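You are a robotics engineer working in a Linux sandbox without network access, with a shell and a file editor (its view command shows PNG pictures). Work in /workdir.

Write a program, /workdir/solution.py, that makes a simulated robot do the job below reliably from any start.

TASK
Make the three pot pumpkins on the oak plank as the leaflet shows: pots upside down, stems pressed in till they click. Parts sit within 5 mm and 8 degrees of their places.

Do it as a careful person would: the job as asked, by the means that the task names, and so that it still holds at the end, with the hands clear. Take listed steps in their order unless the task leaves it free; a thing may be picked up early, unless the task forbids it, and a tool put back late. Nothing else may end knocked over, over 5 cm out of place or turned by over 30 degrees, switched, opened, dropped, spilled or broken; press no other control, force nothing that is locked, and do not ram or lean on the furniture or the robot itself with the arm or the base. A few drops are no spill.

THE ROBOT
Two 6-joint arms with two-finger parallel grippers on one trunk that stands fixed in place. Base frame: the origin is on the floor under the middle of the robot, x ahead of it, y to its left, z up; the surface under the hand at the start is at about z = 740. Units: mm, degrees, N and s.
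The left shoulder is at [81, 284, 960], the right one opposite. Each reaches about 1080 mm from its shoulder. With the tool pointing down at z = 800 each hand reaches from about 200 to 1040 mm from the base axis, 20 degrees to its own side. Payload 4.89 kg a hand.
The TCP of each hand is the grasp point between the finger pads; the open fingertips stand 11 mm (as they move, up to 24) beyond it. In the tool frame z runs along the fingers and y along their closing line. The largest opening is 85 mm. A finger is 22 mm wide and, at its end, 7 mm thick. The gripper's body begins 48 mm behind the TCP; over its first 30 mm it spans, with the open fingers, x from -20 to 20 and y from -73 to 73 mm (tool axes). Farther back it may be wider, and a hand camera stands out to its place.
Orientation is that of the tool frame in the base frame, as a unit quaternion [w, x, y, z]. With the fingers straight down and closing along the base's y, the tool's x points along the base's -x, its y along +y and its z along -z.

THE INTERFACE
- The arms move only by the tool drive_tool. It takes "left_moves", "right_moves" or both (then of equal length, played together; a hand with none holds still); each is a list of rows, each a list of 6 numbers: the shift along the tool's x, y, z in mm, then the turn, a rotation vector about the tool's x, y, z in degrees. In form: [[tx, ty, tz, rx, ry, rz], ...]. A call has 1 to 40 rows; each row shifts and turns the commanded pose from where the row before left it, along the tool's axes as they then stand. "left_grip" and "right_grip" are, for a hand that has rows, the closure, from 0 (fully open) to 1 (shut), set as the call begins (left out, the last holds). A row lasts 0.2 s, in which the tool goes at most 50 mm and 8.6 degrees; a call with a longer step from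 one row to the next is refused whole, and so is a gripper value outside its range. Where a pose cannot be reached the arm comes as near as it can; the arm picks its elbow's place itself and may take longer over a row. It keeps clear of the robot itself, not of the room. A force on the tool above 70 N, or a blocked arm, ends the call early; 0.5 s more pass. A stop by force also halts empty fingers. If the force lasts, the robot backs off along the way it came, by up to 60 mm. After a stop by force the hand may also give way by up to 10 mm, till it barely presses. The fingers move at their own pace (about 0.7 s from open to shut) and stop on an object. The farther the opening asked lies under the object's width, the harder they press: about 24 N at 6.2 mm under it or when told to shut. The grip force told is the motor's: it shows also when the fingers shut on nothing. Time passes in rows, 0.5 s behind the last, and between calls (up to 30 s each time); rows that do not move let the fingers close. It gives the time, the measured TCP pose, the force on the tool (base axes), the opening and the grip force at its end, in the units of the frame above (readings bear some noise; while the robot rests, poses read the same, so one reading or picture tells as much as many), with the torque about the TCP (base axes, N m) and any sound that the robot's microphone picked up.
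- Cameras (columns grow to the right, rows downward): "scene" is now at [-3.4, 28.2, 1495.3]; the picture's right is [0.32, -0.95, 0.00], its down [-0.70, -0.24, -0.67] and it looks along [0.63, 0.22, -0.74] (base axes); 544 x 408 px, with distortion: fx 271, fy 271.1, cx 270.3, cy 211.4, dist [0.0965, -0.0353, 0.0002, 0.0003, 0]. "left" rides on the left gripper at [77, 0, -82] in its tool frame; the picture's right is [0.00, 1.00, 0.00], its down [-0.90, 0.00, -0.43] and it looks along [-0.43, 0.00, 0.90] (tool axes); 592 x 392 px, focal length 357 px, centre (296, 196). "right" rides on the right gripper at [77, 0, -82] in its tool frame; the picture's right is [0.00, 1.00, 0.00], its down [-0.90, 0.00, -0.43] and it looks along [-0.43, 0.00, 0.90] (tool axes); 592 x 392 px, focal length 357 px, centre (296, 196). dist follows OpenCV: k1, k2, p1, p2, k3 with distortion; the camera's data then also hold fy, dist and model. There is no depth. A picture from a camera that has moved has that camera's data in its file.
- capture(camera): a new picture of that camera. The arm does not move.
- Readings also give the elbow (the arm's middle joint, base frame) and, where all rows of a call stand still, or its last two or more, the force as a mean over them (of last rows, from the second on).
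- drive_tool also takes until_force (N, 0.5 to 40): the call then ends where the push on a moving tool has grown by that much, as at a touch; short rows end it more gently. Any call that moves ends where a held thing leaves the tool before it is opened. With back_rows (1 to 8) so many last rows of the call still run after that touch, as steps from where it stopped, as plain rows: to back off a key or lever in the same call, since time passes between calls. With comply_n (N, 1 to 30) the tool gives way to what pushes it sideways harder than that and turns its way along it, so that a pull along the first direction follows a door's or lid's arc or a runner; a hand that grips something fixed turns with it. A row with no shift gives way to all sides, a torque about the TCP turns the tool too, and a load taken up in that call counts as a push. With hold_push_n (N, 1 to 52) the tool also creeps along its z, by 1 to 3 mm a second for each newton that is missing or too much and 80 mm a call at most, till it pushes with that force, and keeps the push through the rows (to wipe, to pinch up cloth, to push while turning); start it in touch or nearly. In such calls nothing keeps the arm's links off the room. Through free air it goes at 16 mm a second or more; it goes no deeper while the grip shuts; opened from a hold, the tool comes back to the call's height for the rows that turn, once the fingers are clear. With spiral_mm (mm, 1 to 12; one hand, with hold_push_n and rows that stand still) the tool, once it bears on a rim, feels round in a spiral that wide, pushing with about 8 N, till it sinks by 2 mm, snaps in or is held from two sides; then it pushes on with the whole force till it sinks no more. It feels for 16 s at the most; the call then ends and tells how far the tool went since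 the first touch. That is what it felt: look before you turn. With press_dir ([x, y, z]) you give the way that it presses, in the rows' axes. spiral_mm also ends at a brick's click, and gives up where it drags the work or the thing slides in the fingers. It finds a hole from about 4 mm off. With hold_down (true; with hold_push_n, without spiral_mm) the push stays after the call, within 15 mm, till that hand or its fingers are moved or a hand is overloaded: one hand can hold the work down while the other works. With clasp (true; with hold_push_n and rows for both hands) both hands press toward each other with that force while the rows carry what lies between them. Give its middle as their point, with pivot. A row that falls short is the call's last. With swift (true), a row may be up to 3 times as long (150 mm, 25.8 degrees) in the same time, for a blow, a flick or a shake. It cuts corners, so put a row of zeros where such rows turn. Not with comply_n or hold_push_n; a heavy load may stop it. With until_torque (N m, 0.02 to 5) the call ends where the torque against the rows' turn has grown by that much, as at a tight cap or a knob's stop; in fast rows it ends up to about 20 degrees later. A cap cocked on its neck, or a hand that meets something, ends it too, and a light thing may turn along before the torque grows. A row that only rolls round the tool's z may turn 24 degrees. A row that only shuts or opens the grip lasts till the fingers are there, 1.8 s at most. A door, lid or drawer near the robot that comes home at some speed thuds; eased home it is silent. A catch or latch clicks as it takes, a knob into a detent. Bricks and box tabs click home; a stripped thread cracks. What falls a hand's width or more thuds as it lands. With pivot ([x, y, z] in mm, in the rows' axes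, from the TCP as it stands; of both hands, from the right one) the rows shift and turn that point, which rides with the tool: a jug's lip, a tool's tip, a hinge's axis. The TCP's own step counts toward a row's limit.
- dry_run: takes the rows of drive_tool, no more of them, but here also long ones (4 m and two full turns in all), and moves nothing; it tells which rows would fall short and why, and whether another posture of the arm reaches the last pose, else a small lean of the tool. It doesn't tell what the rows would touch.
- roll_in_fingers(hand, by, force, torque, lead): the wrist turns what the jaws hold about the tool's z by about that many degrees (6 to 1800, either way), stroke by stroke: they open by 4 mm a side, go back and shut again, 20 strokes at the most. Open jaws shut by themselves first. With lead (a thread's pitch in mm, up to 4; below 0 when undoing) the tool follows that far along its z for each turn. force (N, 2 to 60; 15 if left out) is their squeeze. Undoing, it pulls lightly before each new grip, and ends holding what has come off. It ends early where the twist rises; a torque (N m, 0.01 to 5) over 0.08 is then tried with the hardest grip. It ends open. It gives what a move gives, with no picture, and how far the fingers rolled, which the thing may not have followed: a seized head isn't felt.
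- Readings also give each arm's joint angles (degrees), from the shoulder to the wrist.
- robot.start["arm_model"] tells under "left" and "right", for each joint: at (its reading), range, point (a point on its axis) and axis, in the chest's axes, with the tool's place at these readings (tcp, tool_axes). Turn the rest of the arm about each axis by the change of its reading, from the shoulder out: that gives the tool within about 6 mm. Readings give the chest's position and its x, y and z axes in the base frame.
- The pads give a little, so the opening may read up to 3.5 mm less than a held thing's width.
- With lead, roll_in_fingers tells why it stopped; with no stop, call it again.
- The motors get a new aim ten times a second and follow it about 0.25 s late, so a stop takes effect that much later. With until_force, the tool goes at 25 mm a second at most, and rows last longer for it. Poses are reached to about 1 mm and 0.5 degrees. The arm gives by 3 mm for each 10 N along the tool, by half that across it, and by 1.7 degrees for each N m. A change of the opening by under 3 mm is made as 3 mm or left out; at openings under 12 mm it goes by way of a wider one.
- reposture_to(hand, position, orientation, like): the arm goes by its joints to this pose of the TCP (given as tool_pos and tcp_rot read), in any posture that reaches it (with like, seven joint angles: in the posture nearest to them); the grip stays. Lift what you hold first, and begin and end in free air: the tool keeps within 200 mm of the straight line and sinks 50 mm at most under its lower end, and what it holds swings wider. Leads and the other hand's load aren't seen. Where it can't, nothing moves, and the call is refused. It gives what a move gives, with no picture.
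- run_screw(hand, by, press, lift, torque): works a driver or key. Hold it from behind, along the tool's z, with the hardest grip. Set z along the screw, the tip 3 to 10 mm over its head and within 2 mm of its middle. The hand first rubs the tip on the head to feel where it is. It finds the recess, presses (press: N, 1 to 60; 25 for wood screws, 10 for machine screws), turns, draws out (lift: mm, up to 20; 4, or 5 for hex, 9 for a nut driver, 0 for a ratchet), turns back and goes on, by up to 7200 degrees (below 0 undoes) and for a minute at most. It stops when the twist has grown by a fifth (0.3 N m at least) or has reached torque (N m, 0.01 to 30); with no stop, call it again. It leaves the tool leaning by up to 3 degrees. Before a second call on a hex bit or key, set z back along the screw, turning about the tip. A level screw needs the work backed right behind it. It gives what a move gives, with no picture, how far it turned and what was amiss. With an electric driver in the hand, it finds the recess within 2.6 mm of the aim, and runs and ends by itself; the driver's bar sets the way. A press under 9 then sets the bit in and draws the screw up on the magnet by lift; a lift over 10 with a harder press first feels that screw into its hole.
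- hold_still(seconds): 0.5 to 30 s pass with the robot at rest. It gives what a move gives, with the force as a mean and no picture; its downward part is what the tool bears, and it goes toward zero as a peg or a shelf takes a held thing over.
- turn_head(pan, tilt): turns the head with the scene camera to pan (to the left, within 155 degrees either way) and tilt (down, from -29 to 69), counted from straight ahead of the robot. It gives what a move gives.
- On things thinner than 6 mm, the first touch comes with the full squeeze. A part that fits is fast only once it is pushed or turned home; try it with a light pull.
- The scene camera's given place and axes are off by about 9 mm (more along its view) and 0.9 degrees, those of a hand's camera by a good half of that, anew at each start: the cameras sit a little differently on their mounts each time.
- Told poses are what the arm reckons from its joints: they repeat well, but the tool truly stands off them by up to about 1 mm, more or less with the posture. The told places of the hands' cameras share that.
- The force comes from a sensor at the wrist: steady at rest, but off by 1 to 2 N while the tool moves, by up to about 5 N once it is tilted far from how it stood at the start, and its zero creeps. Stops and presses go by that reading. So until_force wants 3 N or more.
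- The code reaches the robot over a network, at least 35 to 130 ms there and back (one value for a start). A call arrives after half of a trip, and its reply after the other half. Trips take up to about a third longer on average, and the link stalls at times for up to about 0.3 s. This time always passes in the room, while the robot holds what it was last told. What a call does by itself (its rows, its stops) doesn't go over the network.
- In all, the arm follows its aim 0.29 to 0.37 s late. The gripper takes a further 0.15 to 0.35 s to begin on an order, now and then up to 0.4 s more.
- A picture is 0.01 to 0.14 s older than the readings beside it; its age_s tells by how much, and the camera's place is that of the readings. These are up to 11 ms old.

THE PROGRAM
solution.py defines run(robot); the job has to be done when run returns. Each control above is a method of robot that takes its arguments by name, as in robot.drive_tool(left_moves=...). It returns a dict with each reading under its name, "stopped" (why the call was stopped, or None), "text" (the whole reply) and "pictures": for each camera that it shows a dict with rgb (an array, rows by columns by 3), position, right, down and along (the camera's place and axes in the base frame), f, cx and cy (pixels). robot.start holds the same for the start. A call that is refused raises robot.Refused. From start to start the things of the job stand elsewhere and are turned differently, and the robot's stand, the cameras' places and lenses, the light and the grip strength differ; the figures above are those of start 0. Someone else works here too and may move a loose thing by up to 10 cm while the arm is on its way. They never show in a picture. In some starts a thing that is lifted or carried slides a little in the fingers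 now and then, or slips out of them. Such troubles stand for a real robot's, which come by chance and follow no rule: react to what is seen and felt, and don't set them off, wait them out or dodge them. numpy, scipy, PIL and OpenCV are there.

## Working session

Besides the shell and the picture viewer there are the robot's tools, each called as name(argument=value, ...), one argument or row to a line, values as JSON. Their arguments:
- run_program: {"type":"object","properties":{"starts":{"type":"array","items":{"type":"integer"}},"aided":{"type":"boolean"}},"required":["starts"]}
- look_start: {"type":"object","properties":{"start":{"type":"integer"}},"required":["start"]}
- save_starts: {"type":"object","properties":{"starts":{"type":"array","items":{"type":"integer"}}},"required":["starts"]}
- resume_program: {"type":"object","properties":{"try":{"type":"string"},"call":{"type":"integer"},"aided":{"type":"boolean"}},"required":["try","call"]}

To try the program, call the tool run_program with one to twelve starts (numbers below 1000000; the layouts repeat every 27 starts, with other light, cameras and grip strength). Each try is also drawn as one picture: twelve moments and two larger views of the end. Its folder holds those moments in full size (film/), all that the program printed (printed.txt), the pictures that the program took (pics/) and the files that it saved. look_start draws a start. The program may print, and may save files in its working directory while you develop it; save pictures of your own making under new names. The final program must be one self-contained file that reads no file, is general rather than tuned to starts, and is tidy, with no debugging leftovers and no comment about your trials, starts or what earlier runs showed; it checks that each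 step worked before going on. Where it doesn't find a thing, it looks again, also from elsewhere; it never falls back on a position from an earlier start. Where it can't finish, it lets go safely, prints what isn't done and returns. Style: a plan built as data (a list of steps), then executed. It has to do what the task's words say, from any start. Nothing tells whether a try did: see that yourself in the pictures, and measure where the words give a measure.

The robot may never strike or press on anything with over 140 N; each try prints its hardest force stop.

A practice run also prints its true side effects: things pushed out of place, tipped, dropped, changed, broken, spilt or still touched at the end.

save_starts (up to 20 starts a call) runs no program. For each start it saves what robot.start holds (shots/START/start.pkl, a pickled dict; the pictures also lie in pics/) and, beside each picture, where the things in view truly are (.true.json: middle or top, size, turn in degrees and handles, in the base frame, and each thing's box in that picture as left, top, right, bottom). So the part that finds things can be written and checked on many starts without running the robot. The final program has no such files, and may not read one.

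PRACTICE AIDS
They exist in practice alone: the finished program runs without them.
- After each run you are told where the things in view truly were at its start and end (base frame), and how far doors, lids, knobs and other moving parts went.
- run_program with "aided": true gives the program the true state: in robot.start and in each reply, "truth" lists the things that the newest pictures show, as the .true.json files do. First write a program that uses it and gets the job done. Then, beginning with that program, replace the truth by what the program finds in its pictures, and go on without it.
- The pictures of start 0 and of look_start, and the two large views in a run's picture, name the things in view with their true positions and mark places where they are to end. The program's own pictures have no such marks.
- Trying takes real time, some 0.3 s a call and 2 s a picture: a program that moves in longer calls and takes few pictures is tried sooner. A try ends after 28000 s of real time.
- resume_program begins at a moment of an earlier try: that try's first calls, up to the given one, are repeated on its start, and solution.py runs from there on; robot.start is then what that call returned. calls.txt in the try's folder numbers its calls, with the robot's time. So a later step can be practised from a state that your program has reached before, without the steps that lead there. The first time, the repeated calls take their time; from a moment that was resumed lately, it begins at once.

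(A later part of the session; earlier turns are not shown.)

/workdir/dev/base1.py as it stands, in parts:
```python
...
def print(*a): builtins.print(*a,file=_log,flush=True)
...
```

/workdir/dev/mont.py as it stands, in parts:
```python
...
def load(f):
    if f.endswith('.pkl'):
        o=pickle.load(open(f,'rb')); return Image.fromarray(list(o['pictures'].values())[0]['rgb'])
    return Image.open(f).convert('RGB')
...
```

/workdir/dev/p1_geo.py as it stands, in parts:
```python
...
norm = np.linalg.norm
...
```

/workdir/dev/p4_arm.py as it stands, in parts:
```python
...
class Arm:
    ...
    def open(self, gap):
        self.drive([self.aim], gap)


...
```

View /tmp/s109.png

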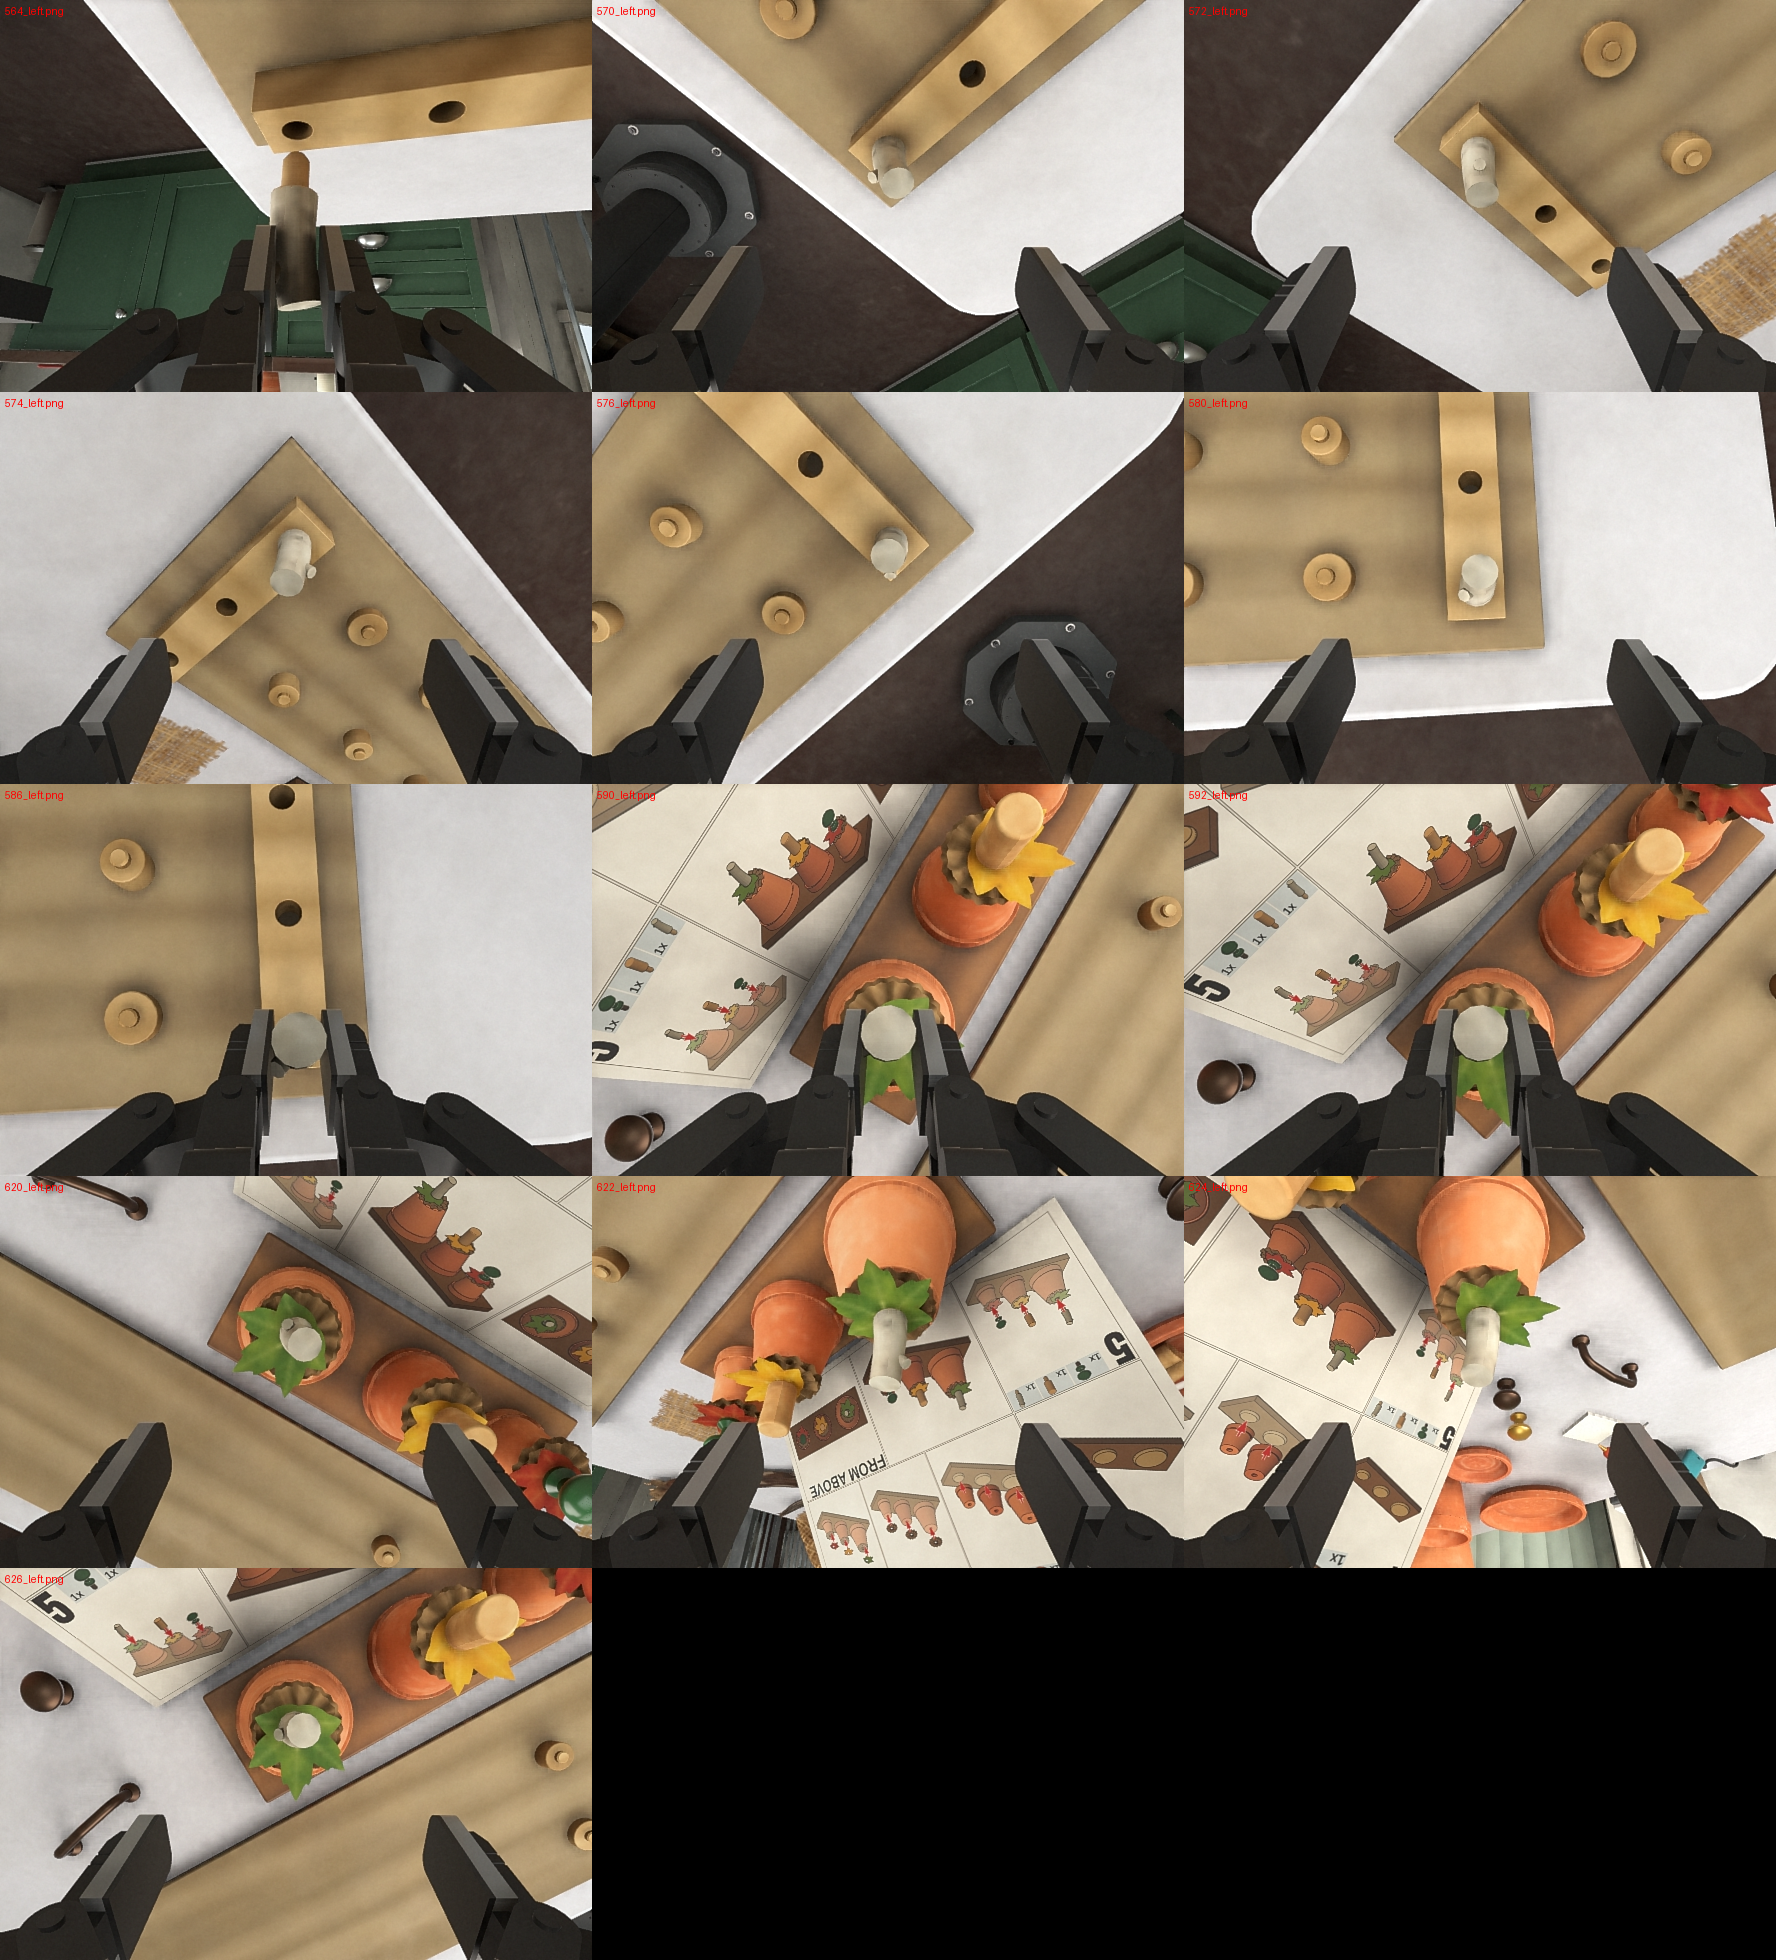

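```bash
cd /workdir && cat dev/p5_bench.py
```

```text
# --------------------------------------------------------------- the bench

class Thing:
    """A part of the kit and what is known of it.

    pose is None while it is lost; last: where it was then; bound: the pose to which it was last carried;
    doubted: where a look has missed it; failed: poses of the tool that did not get hold of it.
    """

    def __init__(self, name):
        self.name, self.kind, self.shape = name, KINDS[name], KINDS[name].shape
        self.skin = self.shape.skin(6 if self.kind.grasps else 30)
        self.pose = self.last = self.bound = self.doubted = None
        self.failed, self.has_peg, self.clicked = [], self.shape.box[0, 2] < 0, False

    @property
    def middle(self):
        return apply(self.pose, self.shape.box.mean(0))

    def spot(self, offset):
        return self.pose @ shift(*offset)

    def fell(self, T):
        """Records a fall from a pose; close to either end of its way, it may have dropped into that place."""
        self.last = apply(T, self.shape.box.mean(0))
        ends = [end for end in (self.pose, self.bound) if end is not None and norm((end - T)[:2, 3]) < 30]
        self.pose = ends[0] if ends else None


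TABLE_TOP = Block((-1500, -2000, TABLE - 300), (3000, 2000, TABLE))
UNSEEN = Block((-1500, -2000, TABLE), (3000, 2000, TABLE + 130))
LEAFLET = Block((0, -900, 0), (400, 900, 290))
BACK_ROW = Group([(Block(low, high), (0, 0, 0)) for low, high in (
    ((-20, 225, 0), (400, 900, 45)), ((-30, 400, 0), (400, 900, 125)), ((15, -900, 0), (400, -380, 70)))])
IDLE_HAND = Block((-190, -190, -30), (130, 190, 450))
RISES = (0, 45, 110, 200)
MANNERS = list(itertools.product((True, False), (False, True)))

# Views that cover the kit and suit a calibration: x and y along the board, distance, the tool's azimuth and tilt.
SURVEY = {
    "left": [(-230, 20, 330, 0, -25), (-120, 50, 280, 60, 10), (0, 110, 280, 0, 15), (30, 110, 280, -75, 10),
             (60, 120, 270, 165, -20), (170, 50, 280, 75, 5), (260, 0, 320, -30, -25), (170, 20, 250, -120, 0)],
    "right": [(220, 0, 320, 0, -25), (180, 60, 280, 80, 15), (290, 70, 280, 0, 15), (400, -30, 320, 10, -25),
              (390, 70, 270, 160, -20), (350, 0, 270, -80, 10), (360, -50, 270, 100, 10), (240, -70, 250, -130, 0)],
}


def levelled(T, kind):
    """The pose with its z set plumb by a turn about the part's middle."""
    plumb, middle = np.sign(T[2, 2]) * Z, apply(T, kind.shape.box.mean(0))
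    return shift(*middle) @ turn(np.cross(T[:3, 2], plumb), angle(T[:3, 2], plumb)) @ shift(*-middle) @ T


class Bench:
    """What is known of the table, and moving and looking above it."""

    def __init__(self, robot):
        self.robot = robot
        self.arms = [Arm(robot, name) for name in ("left", "right")]
        self.things = {name: Thing(name) for name in KINDS}
        self.board, self.plank = self.things["board"], self.things["plank"]
        self.surroundings = [(UNSEEN, np.eye(4))]

    @property
    def behind(self):
        """The frame on the table under the plank's middle whose x points across it, away from the robot."""
        return shift(*self.plank.pose[:2, 3], TABLE) @ turn(Z, wrap(heading(self.plank.pose[:3, 1]), 180))

    def fence(self):
        """Keeps the hands off the leaflet behind the plank and off the tools beside it."""
        leaflet = self.behind @ shift(60) @ turn(Y, 32)
        self.surroundings = [(TABLE_TOP, np.eye(4)), (BACK_ROW, self.behind), (LEAFLET, leaflet)]

    def placed(self, *without):
        """The things that stand on the table, as (shape, pose) pairs."""
        loads = [arm.held for arm in self.arms]
        return [(thing.shape, thing.pose) for thing in self.things.values()
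                if thing.pose is not None and thing not in without and thing not in loads]

    def obstacles(self, arm, *without):
        idle = [(IDLE_HAND, shift(*other.home[:3, 3])) for other in self.arms if other is not arm]
        return self.placed(*without) + self.surroundings + idle

    def room(self, arm, tools, gap):
        load = apply(arm.grip, arm.held.skin) if arm.held else None
        return arm.room(tools, gap, self.obstacles(arm), load)

    def route(self, arm, target, gap):
        """Free stretches from where the arm is to the target, the lowest first; None if there are none."""
        def room(tools):
            return np.min([self.room(arm, tools, g) for g in {round(arm.gap), round(gap)}], 0)

        def raised(tool, rise):
            inward = unit((arm.base - tool[:3, 3]) * (1, 1, 0))
            options = np.array([shift(*(rise * (Z + pull * inward))) @ tool for pull in (0, 0.4, 0.8)])
            return options[arm.strain(options).argmin()]

        ends = np.array([arm.aim, target])
        at_ends, cheapest = room(ends), (np.inf, None)
        for rises, manner in itertools.product(sorted(itertools.product(RISES, RISES), key=sum), MANNERS):
            if sum(rises) / 60 >= cheapest[0]:
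                break
            corners = [ends[0], *[raised(end, rise) for end, rise in zip(ends, rises) if rise], ends[1]]
            if np.isnan(arm.inverse(np.array(corners))).any():
                continue
            stretches = [arm.swing(a, b, *manner) for a, b in zip(corners, corners[1:])]
            tools = np.vstack([paced(stretch, 0.3) for stretch in stretches])
            from_ends = norm(tools[:, None, :3, 3] - ends[:, :3, 3], axis=-1)
            if np.isinf(arm.strain(tools[from_ends[:, 0] > 25])).any():
                continue
            wanted, rooms = np.minimum((at_ends + 0.08 * from_ends).min(1), 11) - 1.5, room(tools)
            if (rooms > np.minimum(wanted - 2, 3)).all():
                cost = sum(rises) / 60 + max((wanted - rooms).max(), 0)
                cheapest = min(cheapest, (cost, stretches), key=lambda way: way[0])
        return cheapest[1]

    def is_open(self, arm, tool, gap):
        """Whether a hand can get to a pose and has ample room there."""
        return (np.isfinite(arm.strain(tool[None])[0]) and self.room(arm, tool[None], gap)[0] > 10
                and self.route(arm, tool, gap) is not None)

    def travel(self, arm, target, gap=None):
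        """Takes the hand to a pose in free air, after sending the other hand out of the way."""
        for other in self.arms:
            if other is not arm and target is not arm.home and not other.at_home:
                self.travel(other, other.home, WIDEST)
        for _ in range(3):
            stretches = self.route(arm, target, arm.gap if gap is None else gap)
            if stretches is None:
                break
            rows = [paced(stretch, 0.75 if arm.held else 1.0) for stretch in stretches]
            through = arm.drive(np.vstack([np.r_[row, row[-1:]] for row in rows]), gap)
            arm.aim = arm.tool
            if through and arm.is_at(target):
                return
        arm.balked.append(target)
        raise Stuck(f"the {arm.name} hand found no free way")

    def capture(self, arm):
        view = View(self.robot.capture(camera=arm.name)["pictures"][arm.name], arm)
        note_view(self, view)  # DEV
        return view

    def look(self, arm, point, distance, wanted):
        """Takes a picture of a point with the tool turned as nearly as wanted; None where the arm can't."""
        turns = np.array([pointing(azimuth, tilt) for azimuth in range(0, 360, 15) for tilt in range(-55, 50, 10)])
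        cameras = turns @ MOUNT
        tools = turns.copy()
        sights = cameras[:, :3, :3] @ unit((0, -0.33 if arm.held else -0.08, 1))
        tools[:, :3, 3] = point - distance * sights - cameras[:, :3, 3]
        unwanted = np.degrees(Rotation.from_matrix(turns[:, :3, :3] @ wanted[:3, :3].T).magnitude())
        costs = arm.strain(tools) + unwanted / 20
        gap = arm.gap if arm.held else WIDEST
        for i in np.argsort(costs)[:np.isfinite(costs).sum()]:
            if self.is_open(arm, tools[i], gap):
                self.travel(arm, tools[i], None if arm.held else gap)
                return self.capture(arm)
        return None

    def inspect(self, point, distance, sides=(-60, 60)):
        """Views of a point from several sides, by the hand that is best placed for it."""
        for arm in sorted(self.arms, key=lambda arm: norm((point - arm.base)[:2]) + 150 * arm.at_home):
            views = [self.look(arm, point, distance, pointing(side, 5)) for side in sides]
            if all(views):
                return views
        return []

    def floor(self, points, *without):
        """The height at which a small ball comes to rest over each point."""
        solids, balls, radius = [(TABLE_TOP, np.eye(4)), *self.placed(*without)], points * (1, 1, 0), 7.0
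        balls[:, 2] = TABLE + 160
        for _ in range(9):
            balls[:, 2] -= nearest(solids, balls, 60.0) - radius
        return balls[:, 2] - radius

    def judge(self, thing, guess, views, doubt, frame, reach):
        """Fits a thing near a guess; the merit tells how well edges and colours bear the pose out."""
        solids = self.placed(thing) + [(arm.held.shape, arm.tool @ arm.grip) for arm in self.arms
                                       if arm.held not in (None, thing)]
        result = fit(thing.shape, guess, views, doubt, solids, frame, reach)
        colours = agreement(thing.kind, result.pose, views, solids)
        return result._replace(merit=result.edges * colours ** 0.5 * min(result.points / 100, 1))

    def settle(self, thing, guess, views, play, spin=None):
        """Fits a thing that stands or lies, near a guess that may be off by play mm and by spin degrees."""
        lying = not is_level(guess, 15)
        if not thing.kind.grasps:
            doubt = (play, play, 0.7, 0.1, 0.1, play / 4)
        elif is_level(guess, 0.5):
            doubt = (play, play, play / 2, 0.1, 0.1, spin or 3 * play)
        else:
            doubt = (play, play, play, 3 * play, 3 * play, spin or 3 * play)
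        result = self.judge(thing, guess, views, doubt, guess[:3, :3], 1.5 + play)
        return result._replace(pose=self.bedded(thing, result.pose)) if lying else result

    def bedded(self, thing, T):
        """The pose of a lying part, raised or lowered by a little till it just touches what is under it."""
        points = apply(T, thing.shape.skin(2))
        underside = points[points[:, 2] < np.percentile(points[:, 2], 30)]
        gap = nearest([(TABLE_TOP, np.eye(4)), *self.placed(thing)], underside).min()
        return shift(z=-np.clip(gap, -1.5, 0.7)) @ T

    def recognise(self, thing, guess, views, play):
        """The best fit near a guess, trying look-alike poses; a part stands level unless it clearly leans."""
        kind = thing.kind
        spin = 20 if kind.grasps and len(kind.lookalikes) > 1 else None
        stands = is_level(guess, 15)
        fits = [self.settle(thing, levelled(guess @ move, kind) if stands else guess @ move, views, play, spin)
                for move in kind.lookalikes]
        result = max(fits, key=weight)
        if not (stands and kind.grasps):
            return result
        leans, doubt = [np.eye(4)], (play, play, play, 6, 6, 3 * play)
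        if result.edges < 0.45 and isinstance(thing.shape, Sheet):
            leans += [turn(way, 25) for way in ring(6)]
        leaning = max((self.judge(thing, guess @ lean, views, doubt, guess[:3, :3], 1.5 + play) for lean in leans),
                      key=weight)
        return leaning if leaning.merit > 1.12 * result.merit else result

    def search(self, thing, views):
        """The fit of a thing, anywhere in the views, that they bear out best."""
        floor = (lambda points: self.floor(points, thing)) if thing.kind.grasps else lambda points: TABLE
        others, tried, fits = self.placed(thing), [], []
        known = [apply(T, (RACK if shape is BOARD else shape).skin(10)) for shape, T in others if shape is not PLANK]
        found = [pair for view in views for pair in proposals(thing.kind, view, floor, known)]
        for _, guess in sorted(found, key=lambda pair: -pair[0]):
            ends = apply(guess, thing.shape.box * (Z if thing.kind.grasps else X))
            if any(norm(ends - old, axis=1).max() < 9 for old in tried):
                continue
            if np.mean(nearest(others, apply(guess, thing.skin)) < -3) > 0.2:
                continue
            if any(shape is thing.shape and norm(T[:3, 3] - guess[:3, 3]) < 30 for shape, T in others):
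                continue
            tried.append(ends)
            fits.append(self.settle(thing, guess, views, 4))
            note("    try", round(_, 2), apply(guess, thing.shape.box.mean(0)), round(fits[-1].merit, 2), fits[-1].points)  # DEV
            if len(tried) == 8:
                break
        return self.recognise(thing, max(fits, key=lambda result: result.merit).pose, views, 4) if fits else Fit()

    def measure(self, thing, guess):
        """Looks closely at where a thing is thought to be, and takes down its pose if it is there or near by."""
        distance = min(150 + 0.6 * norm(np.ptp(thing.shape.box, axis=0)), 430)
        all_round = isinstance(thing.shape, Twig)
        for attempt, sides in enumerate(((-60, 60), (-120, 0, 120), (-90, -30, 30, 90))):
            if not thing.kind.grasps and guess[:3, 0] @ thing.pose[:3, 0] < 0:
                guess = guess @ turn(Z, 180)
            thing.last = apply(guess, thing.shape.box.mean(0))
            views = self.inspect(thing.last, distance, (-135, -45, 45, 135) if all_round else sides)
            result = self.recognise(thing, guess, views, 3)
            note_fit("measure", thing, result)  # DEV
            if result.merit > thing.kind.sure or (result.edges > thing.kind.sure + 0.15 and result.merit > 0.2):
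                thing.pose = result.pose
                return True
            result = self.search(thing, views)
            note_fit("search near", thing, result)  # DEV
            if result.merit > 0.75 * thing.kind.sure:
                guess = result.pose
            elif attempt:
                break
        if thing.kind.grasps and not thing.clicked:
            thing.pose = None
        return False

    def find(self, thing):
        """Measures a thing where it was last seen; if it is gone, searches the table from there outward."""
        if thing.pose is not None and self.measure(thing, thing.pose):
            return
        if thing.clicked:
            raise Stuck(f"the {thing.name} was not seen on its pot")
        last = self.board.middle if thing.last is None else thing.last
        spots = [self.board.spot((x, y, 0))[:3, 3] for x in (-330, -110, 110, 330, 520) for y in (-40, 170)]
        for spot in [last * (1, 1, 0) + TABLE * Z] + sorted(spots, key=lambda spot: norm(spot - last)):
            result = self.search(thing, self.inspect(spot, 350))
            note_fit("search", thing, result)  # DEV
            if result.merit > 0.75 * thing.kind.sure and self.measure(thing, result.pose):
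                return
        raise Stuck(f"the {thing.name} was not found")

    def survey(self):
        """Finds the board and the plank, calibrates both cameras on the way and finds the parts."""
        left, right = self.arms
        for x in (710, 850, 580):
            views = [self.look(arm, np.array([x, y, TABLE]), 530, pointing(0, 0))
                     for arm, y in ((right, 70), (left, 280))]
            fits = [self.search(slab, list(filter(None, views))) for slab in (self.board, self.plank)]
            note_fit("first", self.board, fits[0]); note_fit("first", self.plank, fits[1])  # DEV
            if min(result.merit for result in fits) > 0.5 * SURE:
                break
        else:
            raise Stuck("the board and the plank were not found")
        self.board.pose, self.plank.pose = (result.pose for result in fits)
        self.fence()
        across = shift(*self.board.pose[:2, 3], TABLE) @ turn(Z, wrap(heading(self.board.pose[:3, 1]), 180) - 90)
        views = []
        for arm in self.arms:
            own = []
            for extra in (0, 30, -30):
                own += filter(None, (self.look(arm, apply(across, (x, y, 10)), far, pointing(azimuth + extra, tilt))
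                                     for x, y, far, azimuth, tilt in SURVEY[arm.name]))
                if calibrate(arm, own):
                    break
            views += own
        self.take_stock(views)

    def take_stock(self, views):
        """Fits the slabs, then the parts that belong on the board's spots, then searches for the others."""
        for slab in (self.board, self.plank):
            near = self.settle(slab, slab.pose, views, 10).pose
            fits = [self.recognise(slab, near @ turn(Z, flip), views, 4) for flip in (0, 180)]
            slab.pose = max(fits, key=weight).pose
        self.fence()
        stock = {self.things[name]: shift(*spot) @ KINDS[name].rests[0] for name, spot in STOCK.items()}
        self.board.pose = max((self.board.pose @ turn(Z, flip) for flip in (0, 180)),
                              key=lambda T: sum(agreement(thing.kind, T @ at, views) for thing, at in stock.items()))
        for thing, at in stock.items():
            thing.pose = self.board.pose @ at
        self.board.pose = self.settle(self.board, self.board.pose, views, 3).pose
        note_fit("stock", self.board, self.settle(self.board, self.board.pose, views, 1)); note_fit("stock", self.plank, self.settle(self.plank, self.plank.pose, views, 1))  # DEV
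        for thing in self.things.values():
            if thing.kind.grasps:
                result = self.settle(thing, thing.pose, views, 2) if thing in stock else self.search(thing, views[-8:])
                thing.pose = result.pose if result.merit > thing.kind.sure else None
                note_fit("stock", thing, result)  # DEV
        for thing in self.things.values():
            if thing.pose is None:
                self.find(thing)
```

```bash
cd /workdir && cat dev/p3_fit.py; cat dev/ideal.py; cat dev/build.sh
```

```text
# ------------------------------------------------------------------ vision

def sample(image, pixels):
    flat = pixels.reshape(-1, 2).astype(np.float32)
    padded = np.r_[flat, np.zeros((-len(flat) % 1024, 2), np.float32)].reshape(-1, 1024, 2)
    values = cv2.remap(image, padded, None, cv2.INTER_LINEAR, borderMode=cv2.BORDER_REPLICATE)
    return values.reshape(-1, *image.shape[2:])[:len(flat)].reshape(pixels.shape[:-1] + image.shape[2:])


class View:
    """A picture of a hand camera, with the tool's pose and opening when it was taken.

    The white table in a camera's first picture tells that camera's colour cast.
    """
    EDGE_WEIGHTS = np.float32([[0.3, 0.5, 0.2], [0.9, -0.9, 0], [0.35, 0.35, -0.7]])

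    def __init__(self, picture, arm):
        axes = Rotation.from_matrix(np.array([picture[k] for k in ("right", "down", "along")]).T)
        self.told = pose(picture["position"], axes.as_matrix())
        self.arm, self.tool, self.gap, self.rgb = arm, arm.tool, arm.gap, picture["rgb"]
        self.focal, self.centre = picture["f"], np.array([picture["cx"], picture["cy"]]) - 0.5
        smooth = cv2.GaussianBlur(np.float32(self.rgb), (0, 0), 0.7)
        self.channels = cv2.transform(smooth, self.EDGE_WEIGHTS)
        logs = np.log(smooth + 6)
        chroma, clipped = logs[..., :2] - logs[..., 1:], smooth > 248
        if arm.cast is None:
            pale = ((smooth > 100) & ~clipped).all(-1) & (abs(chroma) < (0.22, 0.18)).all(-1)
            arm.cast = np.median(chroma[pale], 0) - 0.01
        self.tints = np.dstack([chroma - arm.cast, clipped[..., 0]]).astype(np.float32)

    @property
    def pose(self):
        return self.told @ self.arm.correction

    def project(self, points):
        local = apply(inv(self.pose), points)
        return local[..., :2] / np.maximum(local[..., 2:], 1) * self.focal + self.centre

    def rays(self, pixels):
        return unit(np.c_[(pixels - self.centre) / self.focal, np.ones(len(pixels))])

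    def covers(self, pixels, border=4):
        return ((pixels > border) & (pixels < 2 * self.centre - border)).all(-1)

    def sees(self, points, solids=()):
        """Which points lie in the picture, hidden neither by the fingers nor by the solids."""
        seen = self.covers(self.project(points))
        eye = self.pose[:3, 3]
        way, length = unit(eye - points[seen]), norm(eye - points[seen], axis=1)[:, None]
        near_point = points[seen] + np.cumsum(np.linspace(1.2, 3.5, 50))[:, None, None] * way
        near_lens = eye - np.minimum(np.linspace(50, 212, 55)[:, None, None], length) * way
        free = nearest(solids, np.r_[near_point, near_lens], 1.0).min(0, initial=np.inf) > -0.45
        hand = [(fingers(round(self.gap)), self.tool)]
        seen[seen] = free & (nearest(hand, near_lens[:31], 2.0).min(0, initial=np.inf) > 1.0)
        return seen

    def likeness(self, colour, pixels):
        """How much the pixels look like a colour, from 0 to 1; where red is clipped, some of it may be missing."""
        saturation, hue = COLOURS[colour]
        tints, axes = sample(self.tints, pixels), turn(Z, hue)[:2, :2]
        off = tints[..., :2] - saturation * axes[:, 0]
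        off[..., 0] += np.clip(-off[..., 0], 0, 0.2 * tints[..., 2])
        return np.exp(-0.5 * ((off @ axes / (0.04 + 0.15 * saturation, 0.035 + 0.07 * saturation)) ** 2).sum(-1))

    def edge_maps(self, slack):
        """For eight directions, how clear an edge across it lies within slack pixels."""
        dx, dy = (cv2.Sobel(self.channels, cv2.CV_32F, *order) / 4 for order in ((1, 0), (0, 1)))
        light = cv2.blur(self.channels[..., 0], (7, 7)) + 30
        change = np.array([norm(x * dx + y * dy, axis=-1) / light for x, y, _ in np.float32(ring(16)[:8])])
        change = np.maximum(change - np.roll(change, 4, 0), 0)
        return maximum_filter(change / (change + 0.07), (1, 2 * slack + 1, 2 * slack + 1))

    def outline(self, shape, T, solids, step):
        """Visible edge points of a posed shape, their pixels and the edges' normals in the picture."""
        points, ways = shape.edges(apply(inv(T), self.pose[:3, 3]), step)
        points, ways = apply(T, points), ways @ T[:3, :3].T
        seen = self.sees(points, [(shape, T), *solids])
        points, ways = points[seen], ways[seen]
        pixels = self.project(points)
        return points, pixels, unit(self.project(points + ways * 0.1) - pixels)[:, ::-1] * (1, -1)

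    def contrast(self, pixels, normals, reach):
        """Relative change of colour across edges, every half pixel within reach of them."""
        offsets = np.arange(-reach - 1, reach + 1.25, 0.5)
        lines = pixels[:, None] + offsets[:, None] * normals[:, None]
        aside = 1.2 * normals[:, None, ::-1] * (1, -1)
        colours = sum(sample(self.channels, lines + k * aside) for k in (-1, 0, 1)) / 3
        change = norm(colours[:, 4:] - colours[:, :-4], axis=-1)
        light = cv2.blur(colours[:, 2:-2, 0], (13, 1))
        return offsets[2:-2], change, change / (light + 30)

    def match(self, pixels, normals, spread):
        """For each model edge the offset of the likeliest edge in the picture, and its strength."""
        offsets, change, relative = self.contrast(pixels, normals, int(2.5 * spread) + 2)
        left, middle, right = change[:, :-2], change[:, 1:-1], change[:, 2:]
        strength = relative[:, 1:-1] / (relative[:, 1:-1] + 0.07)
        merit = ((middle >= left) & (middle > right)) * strength * np.exp(-0.5 * (offsets[1:-1] / spread) ** 2)
        best = np.arange(len(pixels)), merit.argmax(1)
        fine = 0.25 * (right[best] - left[best]) / np.maximum(2 * middle[best] - left[best] - right[best], 1e-6)
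        return offsets[1:-1][best[1]] + np.clip(fine, -0.25, 0.25), strength[best] * (merit[best] > 0.02)


# edges: how well the picture's edges bear the pose out, from 0 to 1; merit: the same with the colours counted in.
Fit = namedtuple("Fit", "pose edges merit points", defaults=(None, 0.0, 0.0, 0))


def weight(result):
    """How much of the pictures speaks for a fit."""
    return result.merit * result.points


def fit(shape, guess, views, doubt, solids, frame, reach):
    """Moves a shape till its edges meet those in the views.

    doubt: how far (mm) and how turned (degrees) the guess may be along the axes of frame;
    reach: how many pixels off the edges are looked for at first.
    """
    middle = apply(guess, shape.box.mean(0))
    about = pose(middle, frame)
    step = float(np.clip(round(norm(np.ptp(shape.box, axis=0)) / 45), 1.5, 6))
    doubt, six, T = np.array(doubt, float), np.zeros(6), guess
    for spread in np.maximum(reach * 0.72 ** np.arange(8), 1.2):
        rows, gaps, strengths = [], [], []
        for view in views:
            points, pixels, normals = view.outline(shape, T, solids, step)
            if len(points) < 6:
                continue
            levers = points - apply(T, shape.box.mean(0))
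            motions = [np.tile(axis, (len(points), 1)) for axis in frame.T]
            motions += [np.radians(np.cross(axis, levers)) for axis in frame.T]
            flows = (view.project(points + 0.1 * np.array(motions)) - pixels) / 0.1
            rows.append((flows * normals).sum(-1).T)
            gap, strength = view.match(pixels, normals, spread)
            gaps.append(gap)
            strengths.append(strength)
        if not rows:
            return Fit(guess)
        J, gap, strength = np.vstack(rows), np.hstack(gaps), np.hstack(strengths)
        move = np.zeros(6)
        for _ in range(4):
            trust = 0.5 * strength ** 2 / (1 + ((gap - J @ move) / (0.6 * spread)) ** 2)
            information = J.T @ (trust[:, None] * J) + np.diag(doubt ** -2)
            move = np.linalg.solve(information, J.T @ (trust * gap) - six / doubt ** 2)
        six += move
        T = about @ twist(six) @ inv(about) @ guess
    edges = float(np.mean(strength * np.exp(-0.5 * (gap - J @ move) ** 2)))
    return Fit(T, edges, edges, len(gap))


def agreement(kind, T, views, solids=()):
    """How well the colours of a posed part are those in the views, from 0 to 1; an upright stem hides its peg."""
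    shares = []
    for colour, points in kind.colours[-1:] if is_level(T, 15) else kind.colours:
        points, values = apply(T, points), []
        for view in views:
            in_front = points + 12 * unit(view.pose[:3, 3] - points)
            seen = view.sees(points, solids) & view.sees(in_front, [(kind.shape, T)])
            values += list(view.likeness(colour, view.project(points))[seen])
        if values:
            shares.append(np.mean(values))
    return float(np.prod(shares) ** (1 / len(shares))) if shares else 0.0


def proposals(kind, view, floor, known):
    """Scored poses in which a part may be lying in a view.

    floor gives the height of the top under points; known holds the skins of things whose edges are explained.
    """
    size = norm(np.ptp(kind.shape.box, axis=0))
    step, spacing, eye = np.clip(size / 30, 3, 10), np.clip(round(size / 20), 3, 12), view.pose[:3, 3]
    ground = np.stack(np.meshgrid(*[np.arange(-600, 600, step)] * 2, [0]), -1).reshape(-1, 3) + (*eye[:2], TABLE)
    ground = ground[view.covers(view.project(ground)) & (norm(ground - eye, axis=1) < 1.9 * (eye[2] - TABLE))]
    ground[:, 2] = floor(ground)
    tiles = (view.project(ground) // 200) @ (1, 10)
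    maps = view.edge_maps(int(np.ceil(0.6 * step * view.focal / (eye[2] - TABLE))))
    explained = np.zeros(maps.shape[1:], np.uint8)
    for skin in known:
        cv2.fillConvexPoly(explained, cv2.convexHull(np.int32(np.clip(view.project(skin), -2000, 2000))), 1)
    maps[:, explained > 0] *= 0.3
    found = []
    for rest in kind.rests:
        upright = isinstance(kind.shape, Lathe) and is_level(rest, 5)
        for azimuth in [0] if upright else np.arange(0, 360, min(10, 230 * step / size)):
            T, hues = turn(Z, azimuth) @ rest, np.ones(len(ground))
            kept = np.arange(len(ground))
            for colour, points in kind.colours:
                pixels = view.project(ground[kept, None] + apply(T, points[::1 + len(points) // 15]))
                hues[kept] *= (view.likeness(colour, pixels) * view.covers(pixels)).mean(1) ** (1 / len(kind.colours))
                kept = kept[hues[kept] > 0.3]
            kept = kept[np.argsort(-hues[kept])[:800]]
            for tile in np.unique(tiles[kept]):
                here = kept[tiles[kept] == tile]
                points, ways = kind.shape.edges(apply(inv(T), eye - ground[here].mean(0)), spacing)
                points, ways = apply(T, points), ways @ T[:3, :3].T
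                middle = ground[here].mean(0) + points
                along = view.project(middle + ways) - view.project(middle)
                bins = np.round(np.arctan2(along[:, 0], -along[:, 1]) * 8 / np.pi).astype(int) % 8
                pixels = view.project(ground[here, None] + points)
                inside = view.covers(pixels)
                column, row = np.moveaxis((pixels * inside[..., None] + 0.5).astype(int), -1, 0)
                scores = ((maps[bins, row, column] * inside).mean(1)) * hues[here] ** 0.5
                found += [(scores[i], shift(*ground[here[i]]) @ T) for i in np.argsort(-scores)[:2]]
    return found

# whole job with ideal perception on a kinematic robot; args: run folders
import sys,os,pickle,json,time,glob,re
import numpy as np
sys.path.insert(0,'/workdir/dev'); from fake import Fake
def main(d):
    n=int(d.split('start')[1])%27; L=open(d+'/log.txt').read(); v=int(re.search(r'\n  v(\d+)',L[L.index('STEP'):])[1]); P=pickle.load(open(f'{d}/v{v:03d}.pkl','rb'))['poses']
    os.makedirs(f'/tmp/id{n}',exist_ok=True); os.chdir(f'/tmp/id{n}')
    G={'__name__':'sol'}; exec(compile(open('/workdir/solution.py').read(),'/workdir/solution.py','exec'),G)
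    B,U,H=G['Bench'],G['Builder'],G['Handler']; rob=Fake(n,G); st={}
    def survey(s):
        for k,T in P.items(): s.things[k].pose=T
        s.fence()
    def find(s,t):
        if isinstance(t.shape,G['Sheet']) and t.pose[2,3]>800: t.pose=t.pose.copy(); t.pose[2,3]=st[t.name][2,3]
    B.survey=survey; B.find=find; B.capture=lambda s,a:True; H.confirm=lambda *a:True; H.check_hold=lambda *a:0
    route=B.route
    def rt(s,arm,target,gap):
        r=route(s,arm,target,gap)
        if r is None and sys._getframe(1).f_code.co_name=='travel':
            e=np.array([arm.aim,target]); print('NOROUTE',flush=True,end=' ');print(arm.held and arm.held.name,e[:,:3,3].round().tolist(),arm.inverse(e).round().tolist(),s.room(arm,e,arm.gap).round(1),arm.strain(e).round(1))
            for nm,k in (('start',0),('end',1)):
                t=G['straight'](e[k],G['shift'](z=110)@e[k],10); print('  up',nm,arm.gap,s.room(arm,t,arm.gap).round(1),s.room(arm,t,gap).round(1),arm.strain(t).round(1),flush=True)
            pickle.dump(dict(poses={k:t.pose for k,t in s.things.items()},e=e,gap=(arm.gap,gap),arm=arm.name),open('/tmp/noroute.pkl','wb'))
            if os.environ.get('HALT'): os._exit(0)
        return r
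    B.route=rt
    pick=H.pick
    def pk(s,t,leg): st['w']=leg.grasp.width; st.setdefault('legs',[]).append(t.name[0]+t.name.split()[1][0]+leg.arm.name[0].upper()+('*' if leg.grasp.cost>=5 else '')); return pick(s,t,leg)
    H.pick=pk; goal=U.goal
    def gl(s,step): st[step.part]=goal(s,step); return st[step.part]
    U.goal=gl; dt=rob.drive_tool
    def drive(**k):
        o=dt(**k)
        for h in ('left','right'):
            if k.get(h+'_grip')==1: o[h+'_finger_gap']=st['w']-1
        o['text']='click' if sys._getframe(4).f_code.co_name=='push' else ''; return o
    rob.drive_tool=drive; t=time.time(); G['run'](rob); print(n,round(time.time()-t),'s sim',rob.o['clock'],' '.join(st['legs']),flush=True)
for d in [os.path.abspath(d) for d in sys.argv[1:]]: main(d)
#!/bin/bash
# usage: build.sh dev|final [extra files]
cd /workdir/dev
if [ "$1" = final ]; then cat p[1-9]*.py | grep -v '# DEV' > ../solution.py; else shift; cat p[1-9]*.py d_notes.py "$@" > ../solution.py; fi
python3 -m py_compile ../solution.py && wc -l ../solution.py
```

```bash
cd /workdir && cat dev/d_notes.py; for s in 87 88 89 90 91 92 93 95 96 97 98; do echo "== $s"; grep -E "(hold|hold wide) birch|sits\? birch|lowered birch" runs/019_start$s/log.txt | tail -6 | cut -c1-170; done
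```

```text
import pickle, time, builtins
np.set_printoptions(precision=1, suppress=True, linewidth=200)
_LOG = open('log.txt', 'w')
_T = {'truth': {}, 'calls': 0, 't0': time.time()}
def note(*a): builtins.print(*a, file=_LOG, flush=True)
_TN={'plank':'oak display plank','board':'pumpkin parts board','large pot':'large pumpkin pot','middle pot':'middle pumpkin pot','little pot':'little pumpkin pot','green leaf':'green maple leaf','yellow leaf':'yellow maple leaf','red leaf':'red maple leaf','birch stem':'birch twig stem','cork stem':'cork stem','knob stem':'green knob stem'}
def note_fit(what, thing, r, change=None):
    s = f"{what} {thing.name} m={r.merit:.2f} e={r.edges:.2f} n={r.points}"
    if r.pose is not None:
        c = apply(r.pose, thing.shape.box.mean(0) + (1.2 * X if 'birch' in thing.name else 0)); s += f" at {c} tilt {angle(r.pose[:3,2],Z):.0f} yaw {heading(r.pose[:,0]):.0f}"
        ts = _T['truth'].get(_TN.get(thing.name, 'burlap collar'))
        if ts:
            t = min(ts, key=lambda t: norm(c - t['centre'])); s += f" ERR {c - t['centre']} true tilt {t['tilt']} yaw {t['yaw']}"
    if change is not None: s += f" change {untwist(change)}"
    note(s)
def note_drive(arm, way, options):
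    o = arm.reading; h = arm.name
    extra = [l for l in o['text'].split('\n') if not l.startswith(('left', 'right', 'clock', 'chest', 'head', 'stopped', 'truth'))]
    note(f"  d{_T['calls']} t={o['clock']} {h[0]} n={len(way)-1} to {way[-1][:3,3]} err {np.array(o[h+'_tool_pos'])-way[-1][:3,3]} F {o[h+'_contact_force']} gap {o[h+'_finger_gap']} {o[h+'_grasp_force']}",
         {k[-5:]: round(v, 2) if isinstance(v, float) else v for k, v in options.items()}, (o['stopped'] or '')[:90], extra or '')
def note_view(bench, view):
    n = _T['views'] = _T.get('views', -1) + 1; o = _T['capture']
    for t in o.get('truth') or []: _T['truth'][t['name']] = [t] if t['name'] != 'burlap collar' else [u for u in o['truth'] if u['name'] == t['name']]
    pickle.dump(dict(picture=o['pictures'][view.arm.name], arm=view.arm.name, gap=view.gap, tool=view.tool, truth=o.get('truth'), correction=view.arm.correction, cast=view.arm.cast,
                     held=view.arm.held and view.arm.held.name, grip=view.arm.grip, poses={k: t.pose for k, t in bench.things.items()}), open(f'v{n:03d}.pkl', 'wb'))
    note(f"  v{n} call {_T['calls']} real {time.time()-_T['t0']:.0f}")
class Counted:
    def __init__(s, robot): s.r = robot; s.start = robot.start; s.Refused = robot.Refused
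    def __getattr__(s, k):
        def call(**a):
            o = getattr(s.r, k)(**a); _T['calls'] += 1; _T[k] = o
            return o
        return call
== 87
lowered birch stem -0.5 [0. 0. 0.]
sits? birch stem [ 471.3 -223.5  -78.9] 0.0 47.0
hold birch stem m=0.33 e=0.62 n=56 at [ 564.2 -290.8  812.9] tilt 0 yaw -138 change [ 0.1  0.2 -0.2  0.1  0.3  0.3]
hold birch stem m=0.38 e=0.67 n=58 at [792.9 178.3 892.1] tilt 0 yaw -91 change [-0.3  0.2 -0.1 -0.2 -0.1  0.2]
lowered birch stem 1.4 [0. 0. 0.]
sits? birch stem [ 0.  -0.4  1.2] 0.0 1.3
== 88
lowered birch stem 0.3 [0. 0. 0.]
sits? birch stem [ 436.9 -252.6  -79.2] 0.0 102.4
hold birch stem m=0.45 e=0.68 n=68 at [ 698.2 -108.8  813.3] tilt 1 yaw 15 change [ 0.3 -0.9 -0.6 -0.2  0.5 -2.4]
hold birch stem m=0.48 e=0.74 n=66 at [947.8 326.9 892.7] tilt 0 yaw -90 change [-0.2  0.4 -0.2  0.2 -0.4  0.7]
lowered birch stem 1.7 [0. 0. 0.]
sits? birch stem [0.4 0.2 1.8] 0.0 0.1
== 89
lowered birch stem 0.5 [0. 0. 0.]
sits? birch stem [ 412.1 -257.4  -78.2] 0.0 164.0
hold birch stem m=0.43 e=0.69 n=64 at [690.2 -35.4 813.3] tilt 0 yaw 75 change [ 0.3 -0.4 -0.4 -0.   0.1 -0.5]
hold birch stem m=0.45 e=0.70 n=65 at [946.9 374.9 888.8] tilt 1 yaw -90 change [ 0.4  0.2  2.1 -0.9 -0.1 -0.1]
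lowered birch stem 2.9 [0. 0. 0.]
sits? birch stem [-0.1  0.3  1.8] 0.0 0.2
== 90
lowered birch stem 1.0 [0. 0. 0.]
sits? birch stem [ 443.6 -236.1  -78.5] 0.0 58.3
hold birch stem m=0.39 e=0.61 n=99 at [ 610.5 -167.6  813.9] tilt 1 yaw -148 change [-0.2 -0.8 -0.7 -1.4  0.4  0.2]
hold birch stem m=0.47 e=0.62 n=89 at [847.1 275.5 892. ] tilt 1 yaw -89 change [ 0.5  0.3 -0.3  0.2  0.5 -0.6]
lowered birch stem 3.1 [0. 0. 0.]
sits? birch stem [0.8 0.3 2. ] 0.0 0.2
== 91
lowered birch stem 1.0 [0. 0. 0.]
sits? birch stem [ 442.2 -236.6  -78.6] 0.0 179.6
hold birch stem m=0.58 e=0.68 n=93 at [ 664.3 -112.8  812.7] tilt 1 yaw 91 change [-0.2 -0.3  0.1  0.   0.8 -0.3]
hold birch stem m=0.48 e=0.69 n=100 at [899.3 326.8 891.8] tilt 0 yaw -90 change [-0.3  0.8 -0.8  0.2 -0.3 -0.5]
lowered birch stem 2.9 [0. 0. 0.]
sits? birch stem [ 0.4 -0.   1.5] 0.0 0.9
== 92
lowered birch stem 0.2 [0. 0. 0.]
sits? birch stem [ 447.2 -233.5  -78.6] 0.0 120.0
hold birch stem m=0.41 e=0.68 n=62 at [ 665.5 -219.3  812.7] tilt 0 yaw 29 change [-0.3 -0.2  0.1 -0.1  0.4  0.6]
hold birch stem m=0.51 e=0.72 n=73 at [897.  226.8 891. ] tilt 0 yaw -91 change [-0.4 -0.6 -0.3 -0.2 -0.1  0.8]
lowered birch stem 2.5 [0. 0. 0.]
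sits? birch stem [-0.2  0.   2.9] 0.1 1.6
== 93
lowered birch stem 0.4 [0. 0. 0.]
sits? birch stem [ 400.5 -237.9  -78.5] 0.0 151.7
hold birch stem m=0.63 e=0.65 n=99 at [ 662.4 -120.6  812.2] tilt 3 yaw 120 change [-0.2 -1.5 -0.4 -2.4  0.8 -1.1]
hold birch stem m=0.47 e=0.66 n=96 at [899.  276.9 890.9] tilt 0 yaw -90 change [ 0.3  1.  -0.   0.4  0.2 -0. ]
lowered birch stem 2.6 [0. 0. 0.]
sits? birch stem [ 0.6 -1.2  1.3] 0.0 0.4
== 95
lowered birch stem 0.5 [0. 0. 0.]
sits? birch stem [ 415.3 -224.   -79.1] 0.0 164.1
hold birch stem m=0.56 e=0.60 n=95 at [ 725.1 -187.4  812.5] tilt 3 yaw 107 change [ 0.5 -2.2 -0.8 -2.6 -0.1 -2.3]
hold birch stem m=0.53 e=0.59 n=91 at [947.2 226.  890.8] tilt 1 yaw -90 change [-0.5  1.  -0.4  0.3  0.1  0.6]
lowered birch stem 4.0 [0. 0. 0.]
sits? birch stem [ 0.2 -0.2  2.1] 0.1 0.1
== 96
lowered birch stem 0.9 [0. 0. 0.]
sits? birch stem [ 427.8 -229.4  -78.2] 0.1 61.7
hold birch stem m=0.41 e=0.70 n=59 at [ 768.8 -200.8  813.7] tilt 1 yaw -29 change [ 0.7 -0.3 -0.6 -0.2  0.7 -0. ]
hold birch stem m=0.44 e=0.74 n=61 at [997.2 226.2 890.6] tilt 0 yaw -90 change [ 0.4 -0.1  0.3 -0.3  0.2 -0.1]
lowered birch stem 3.5 [0. 0. 0.]
sits? birch stem [-1.1 -0.8  2.4] 0.0 0.0
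== 97
lowered birch stem 1.9 [0. 0. 0.]
sits? birch stem [ 426.1 -249.3  -78.3] 0.0 177.5
hold birch stem m=0.64 e=0.67 n=98 at [ 547.4 -247.4  812.4] tilt 1 yaw 88 change [-0.2  0.3  0.2 -0.5  0.8 -0.6]
hold birch stem m=0.47 e=0.62 n=101 at [795.3 175.4 890.8] tilt 0 yaw -90 change [ 0.2 -0.9 -0.   0.1  0.3  0.2]
lowered birch stem 2.6 [0. 0. 0.]
sits? birch stem [ 0.6 -0.2  2. ] 0.0 0.8
== 98
lowered birch stem 0.3 [0. 0. 0.]
sits? birch stem [ 457.7 -244.2  -78.1] 0.1 163.1
hold birch stem m=0.63 e=0.69 n=94 at [ 561.8 -285.8  812.8] tilt 1 yaw 75 change [-0.3 -0.1  0.5  0.2  0.9  0. ]
hold birch stem m=0.58 e=0.67 n=94 at [786.5 179.4 890.2] tilt 0 yaw -88 change [-0.9  0.4 -0.3  0.1  0.   0.1]
lowered birch stem 2.2 [0. 0. 0.]
sits? birch stem [0.3 0.7 1.9] 0.1 0.7
```

```bash
cd /workdir && for s in 99 100 101 102 103 104 105 106 107 108 109 110; do ls runs/023_start$s/pics/*.png | wc -l; done | tr '\n' ' '; cat runs/023_start109/pics/586_left.json; ls runs/023_start109; df -h /workdir | tail -1
```

```text
160 160 171 156 175 157 167 177 187 155 183 162 {"position": [785.6, -113.9, 942.6], "right": [-0.0666, -0.9978, -0.0018], "down": [-0.9955, 0.0666, -0.0685], "along": [0.0685, -0.0027, -0.9977], "f": 357.2, "cx": 296.0, "cy": 196.0, "age_s": 0.024}calls.txt
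film
film.png
pics
printed.txt
solution.py
/dev/vda        252G   12G   70G  15% /
```

```bash
cd /workdir && cat > dev/t40.py <<'E'
import pickle,glob,sys,numpy as np
from PIL import Image, ImageDraw
np.set_printoptions(precision=1,suppress=True)
ims=[]
for d in sorted(glob.glob('runs/019_start*')):
    last={}
    for f in sorted(glob.glob(d+'/v*.pkl')):
        v=pickle.load(open(f,'rb'))
        if v['held'] and 'stem' in v['held']: last[v['held']]=(f,v)
    for k,(f,v) in last.items():
        g=v['grip']; eye=np.array([76.85,0,-81.45]); w=eye-(g[:3,3]+19*g[:3,2]); w/=np.linalg.norm(w)
        a=np.degrees(np.arccos(w@g[:3,2])); tilt=np.degrees(np.arccos(-g[2,2])); 
        print(d[-2:],k,'off axis',round(a),'tilt',round(tilt),'azim',round(np.degrees(np.arctan2((g[:3,:3].T@[0,1,0])[1],(g[:3,:3].T@[0,1,0])[0]))))
        if k=='birch stem':
            im=Image.fromarray(v['picture']['rgb']).crop((196,100,396,392)); ImageDraw.Draw(im).text((3,3),f'{d[-2:]} {a:.0f}',fill=(255,0,0)); ims.append(im)
s=Image.new('RGB',(200*6,292*2))
for i,im in enumerate(ims): s.paste(im,(i%6*200,i//6*292))
s.save('/tmp/b.png')
E
python3 dev/t40.py
```

```text
87 birch stem off axis 23 tilt 15 azim -89
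87 knob stem off axis 75 tilt 39 azim 97
87 cork stem off axis 88 tilt 51 azim 90
88 birch stem off axis 24 tilt 15 azim -77
88 cork stem off axis 98 tilt 60 azim 90
88 knob stem off axis 22 tilt 60 azim -90
89 birch stem off axis 24 tilt 15 azim -75
89 cork stem off axis 23 tilt 16 azim -30
89 knob stem off axis 20 tilt 59 azim -89
90 birch stem off axis 39 tilt 1 azim 90
90 cork stem off axis 98 tilt 60 azim 90
90 knob stem off axis 21 tilt 60 azim -90
91 birch stem off axis 39 tilt 1 azim 90
91 cork stem off axis 22 tilt 59 azim -90
91 knob stem off axis 21 tilt 60 azim -90
92 birch stem off axis 24 tilt 14 azim -89
92 cork stem off axis 22 tilt 59 azim -91
92 knob stem off axis 22 tilt 60 azim -90
93 birch stem off axis 39 tilt 2 azim 89
93 cork stem off axis 22 tilt 16 azim 0
93 knob stem off axis 22 tilt 61 azim -90
95 birch stem off axis 9 tilt 30 azim 60
95 knob stem off axis 21 tilt 60 azim -90
95 cork stem off axis 21 tilt 58 azim -75
96 birch stem off axis 9 tilt 29 azim -60
96 cork stem off axis 23 tilt 60 azim -90
96 knob stem off axis 21 tilt 60 azim -90
97 cork stem off axis 24 tilt 60 azim -90
97 knob stem off axis 23 tilt 62 azim -135
97 birch stem off axis 39 tilt 1 azim 90
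98 birch stem off axis 24 tilt 14 azim 90
98 knob stem off axis 21 tilt 60 azim -90
98 cork stem off axis 23 tilt 60 azim -90
```

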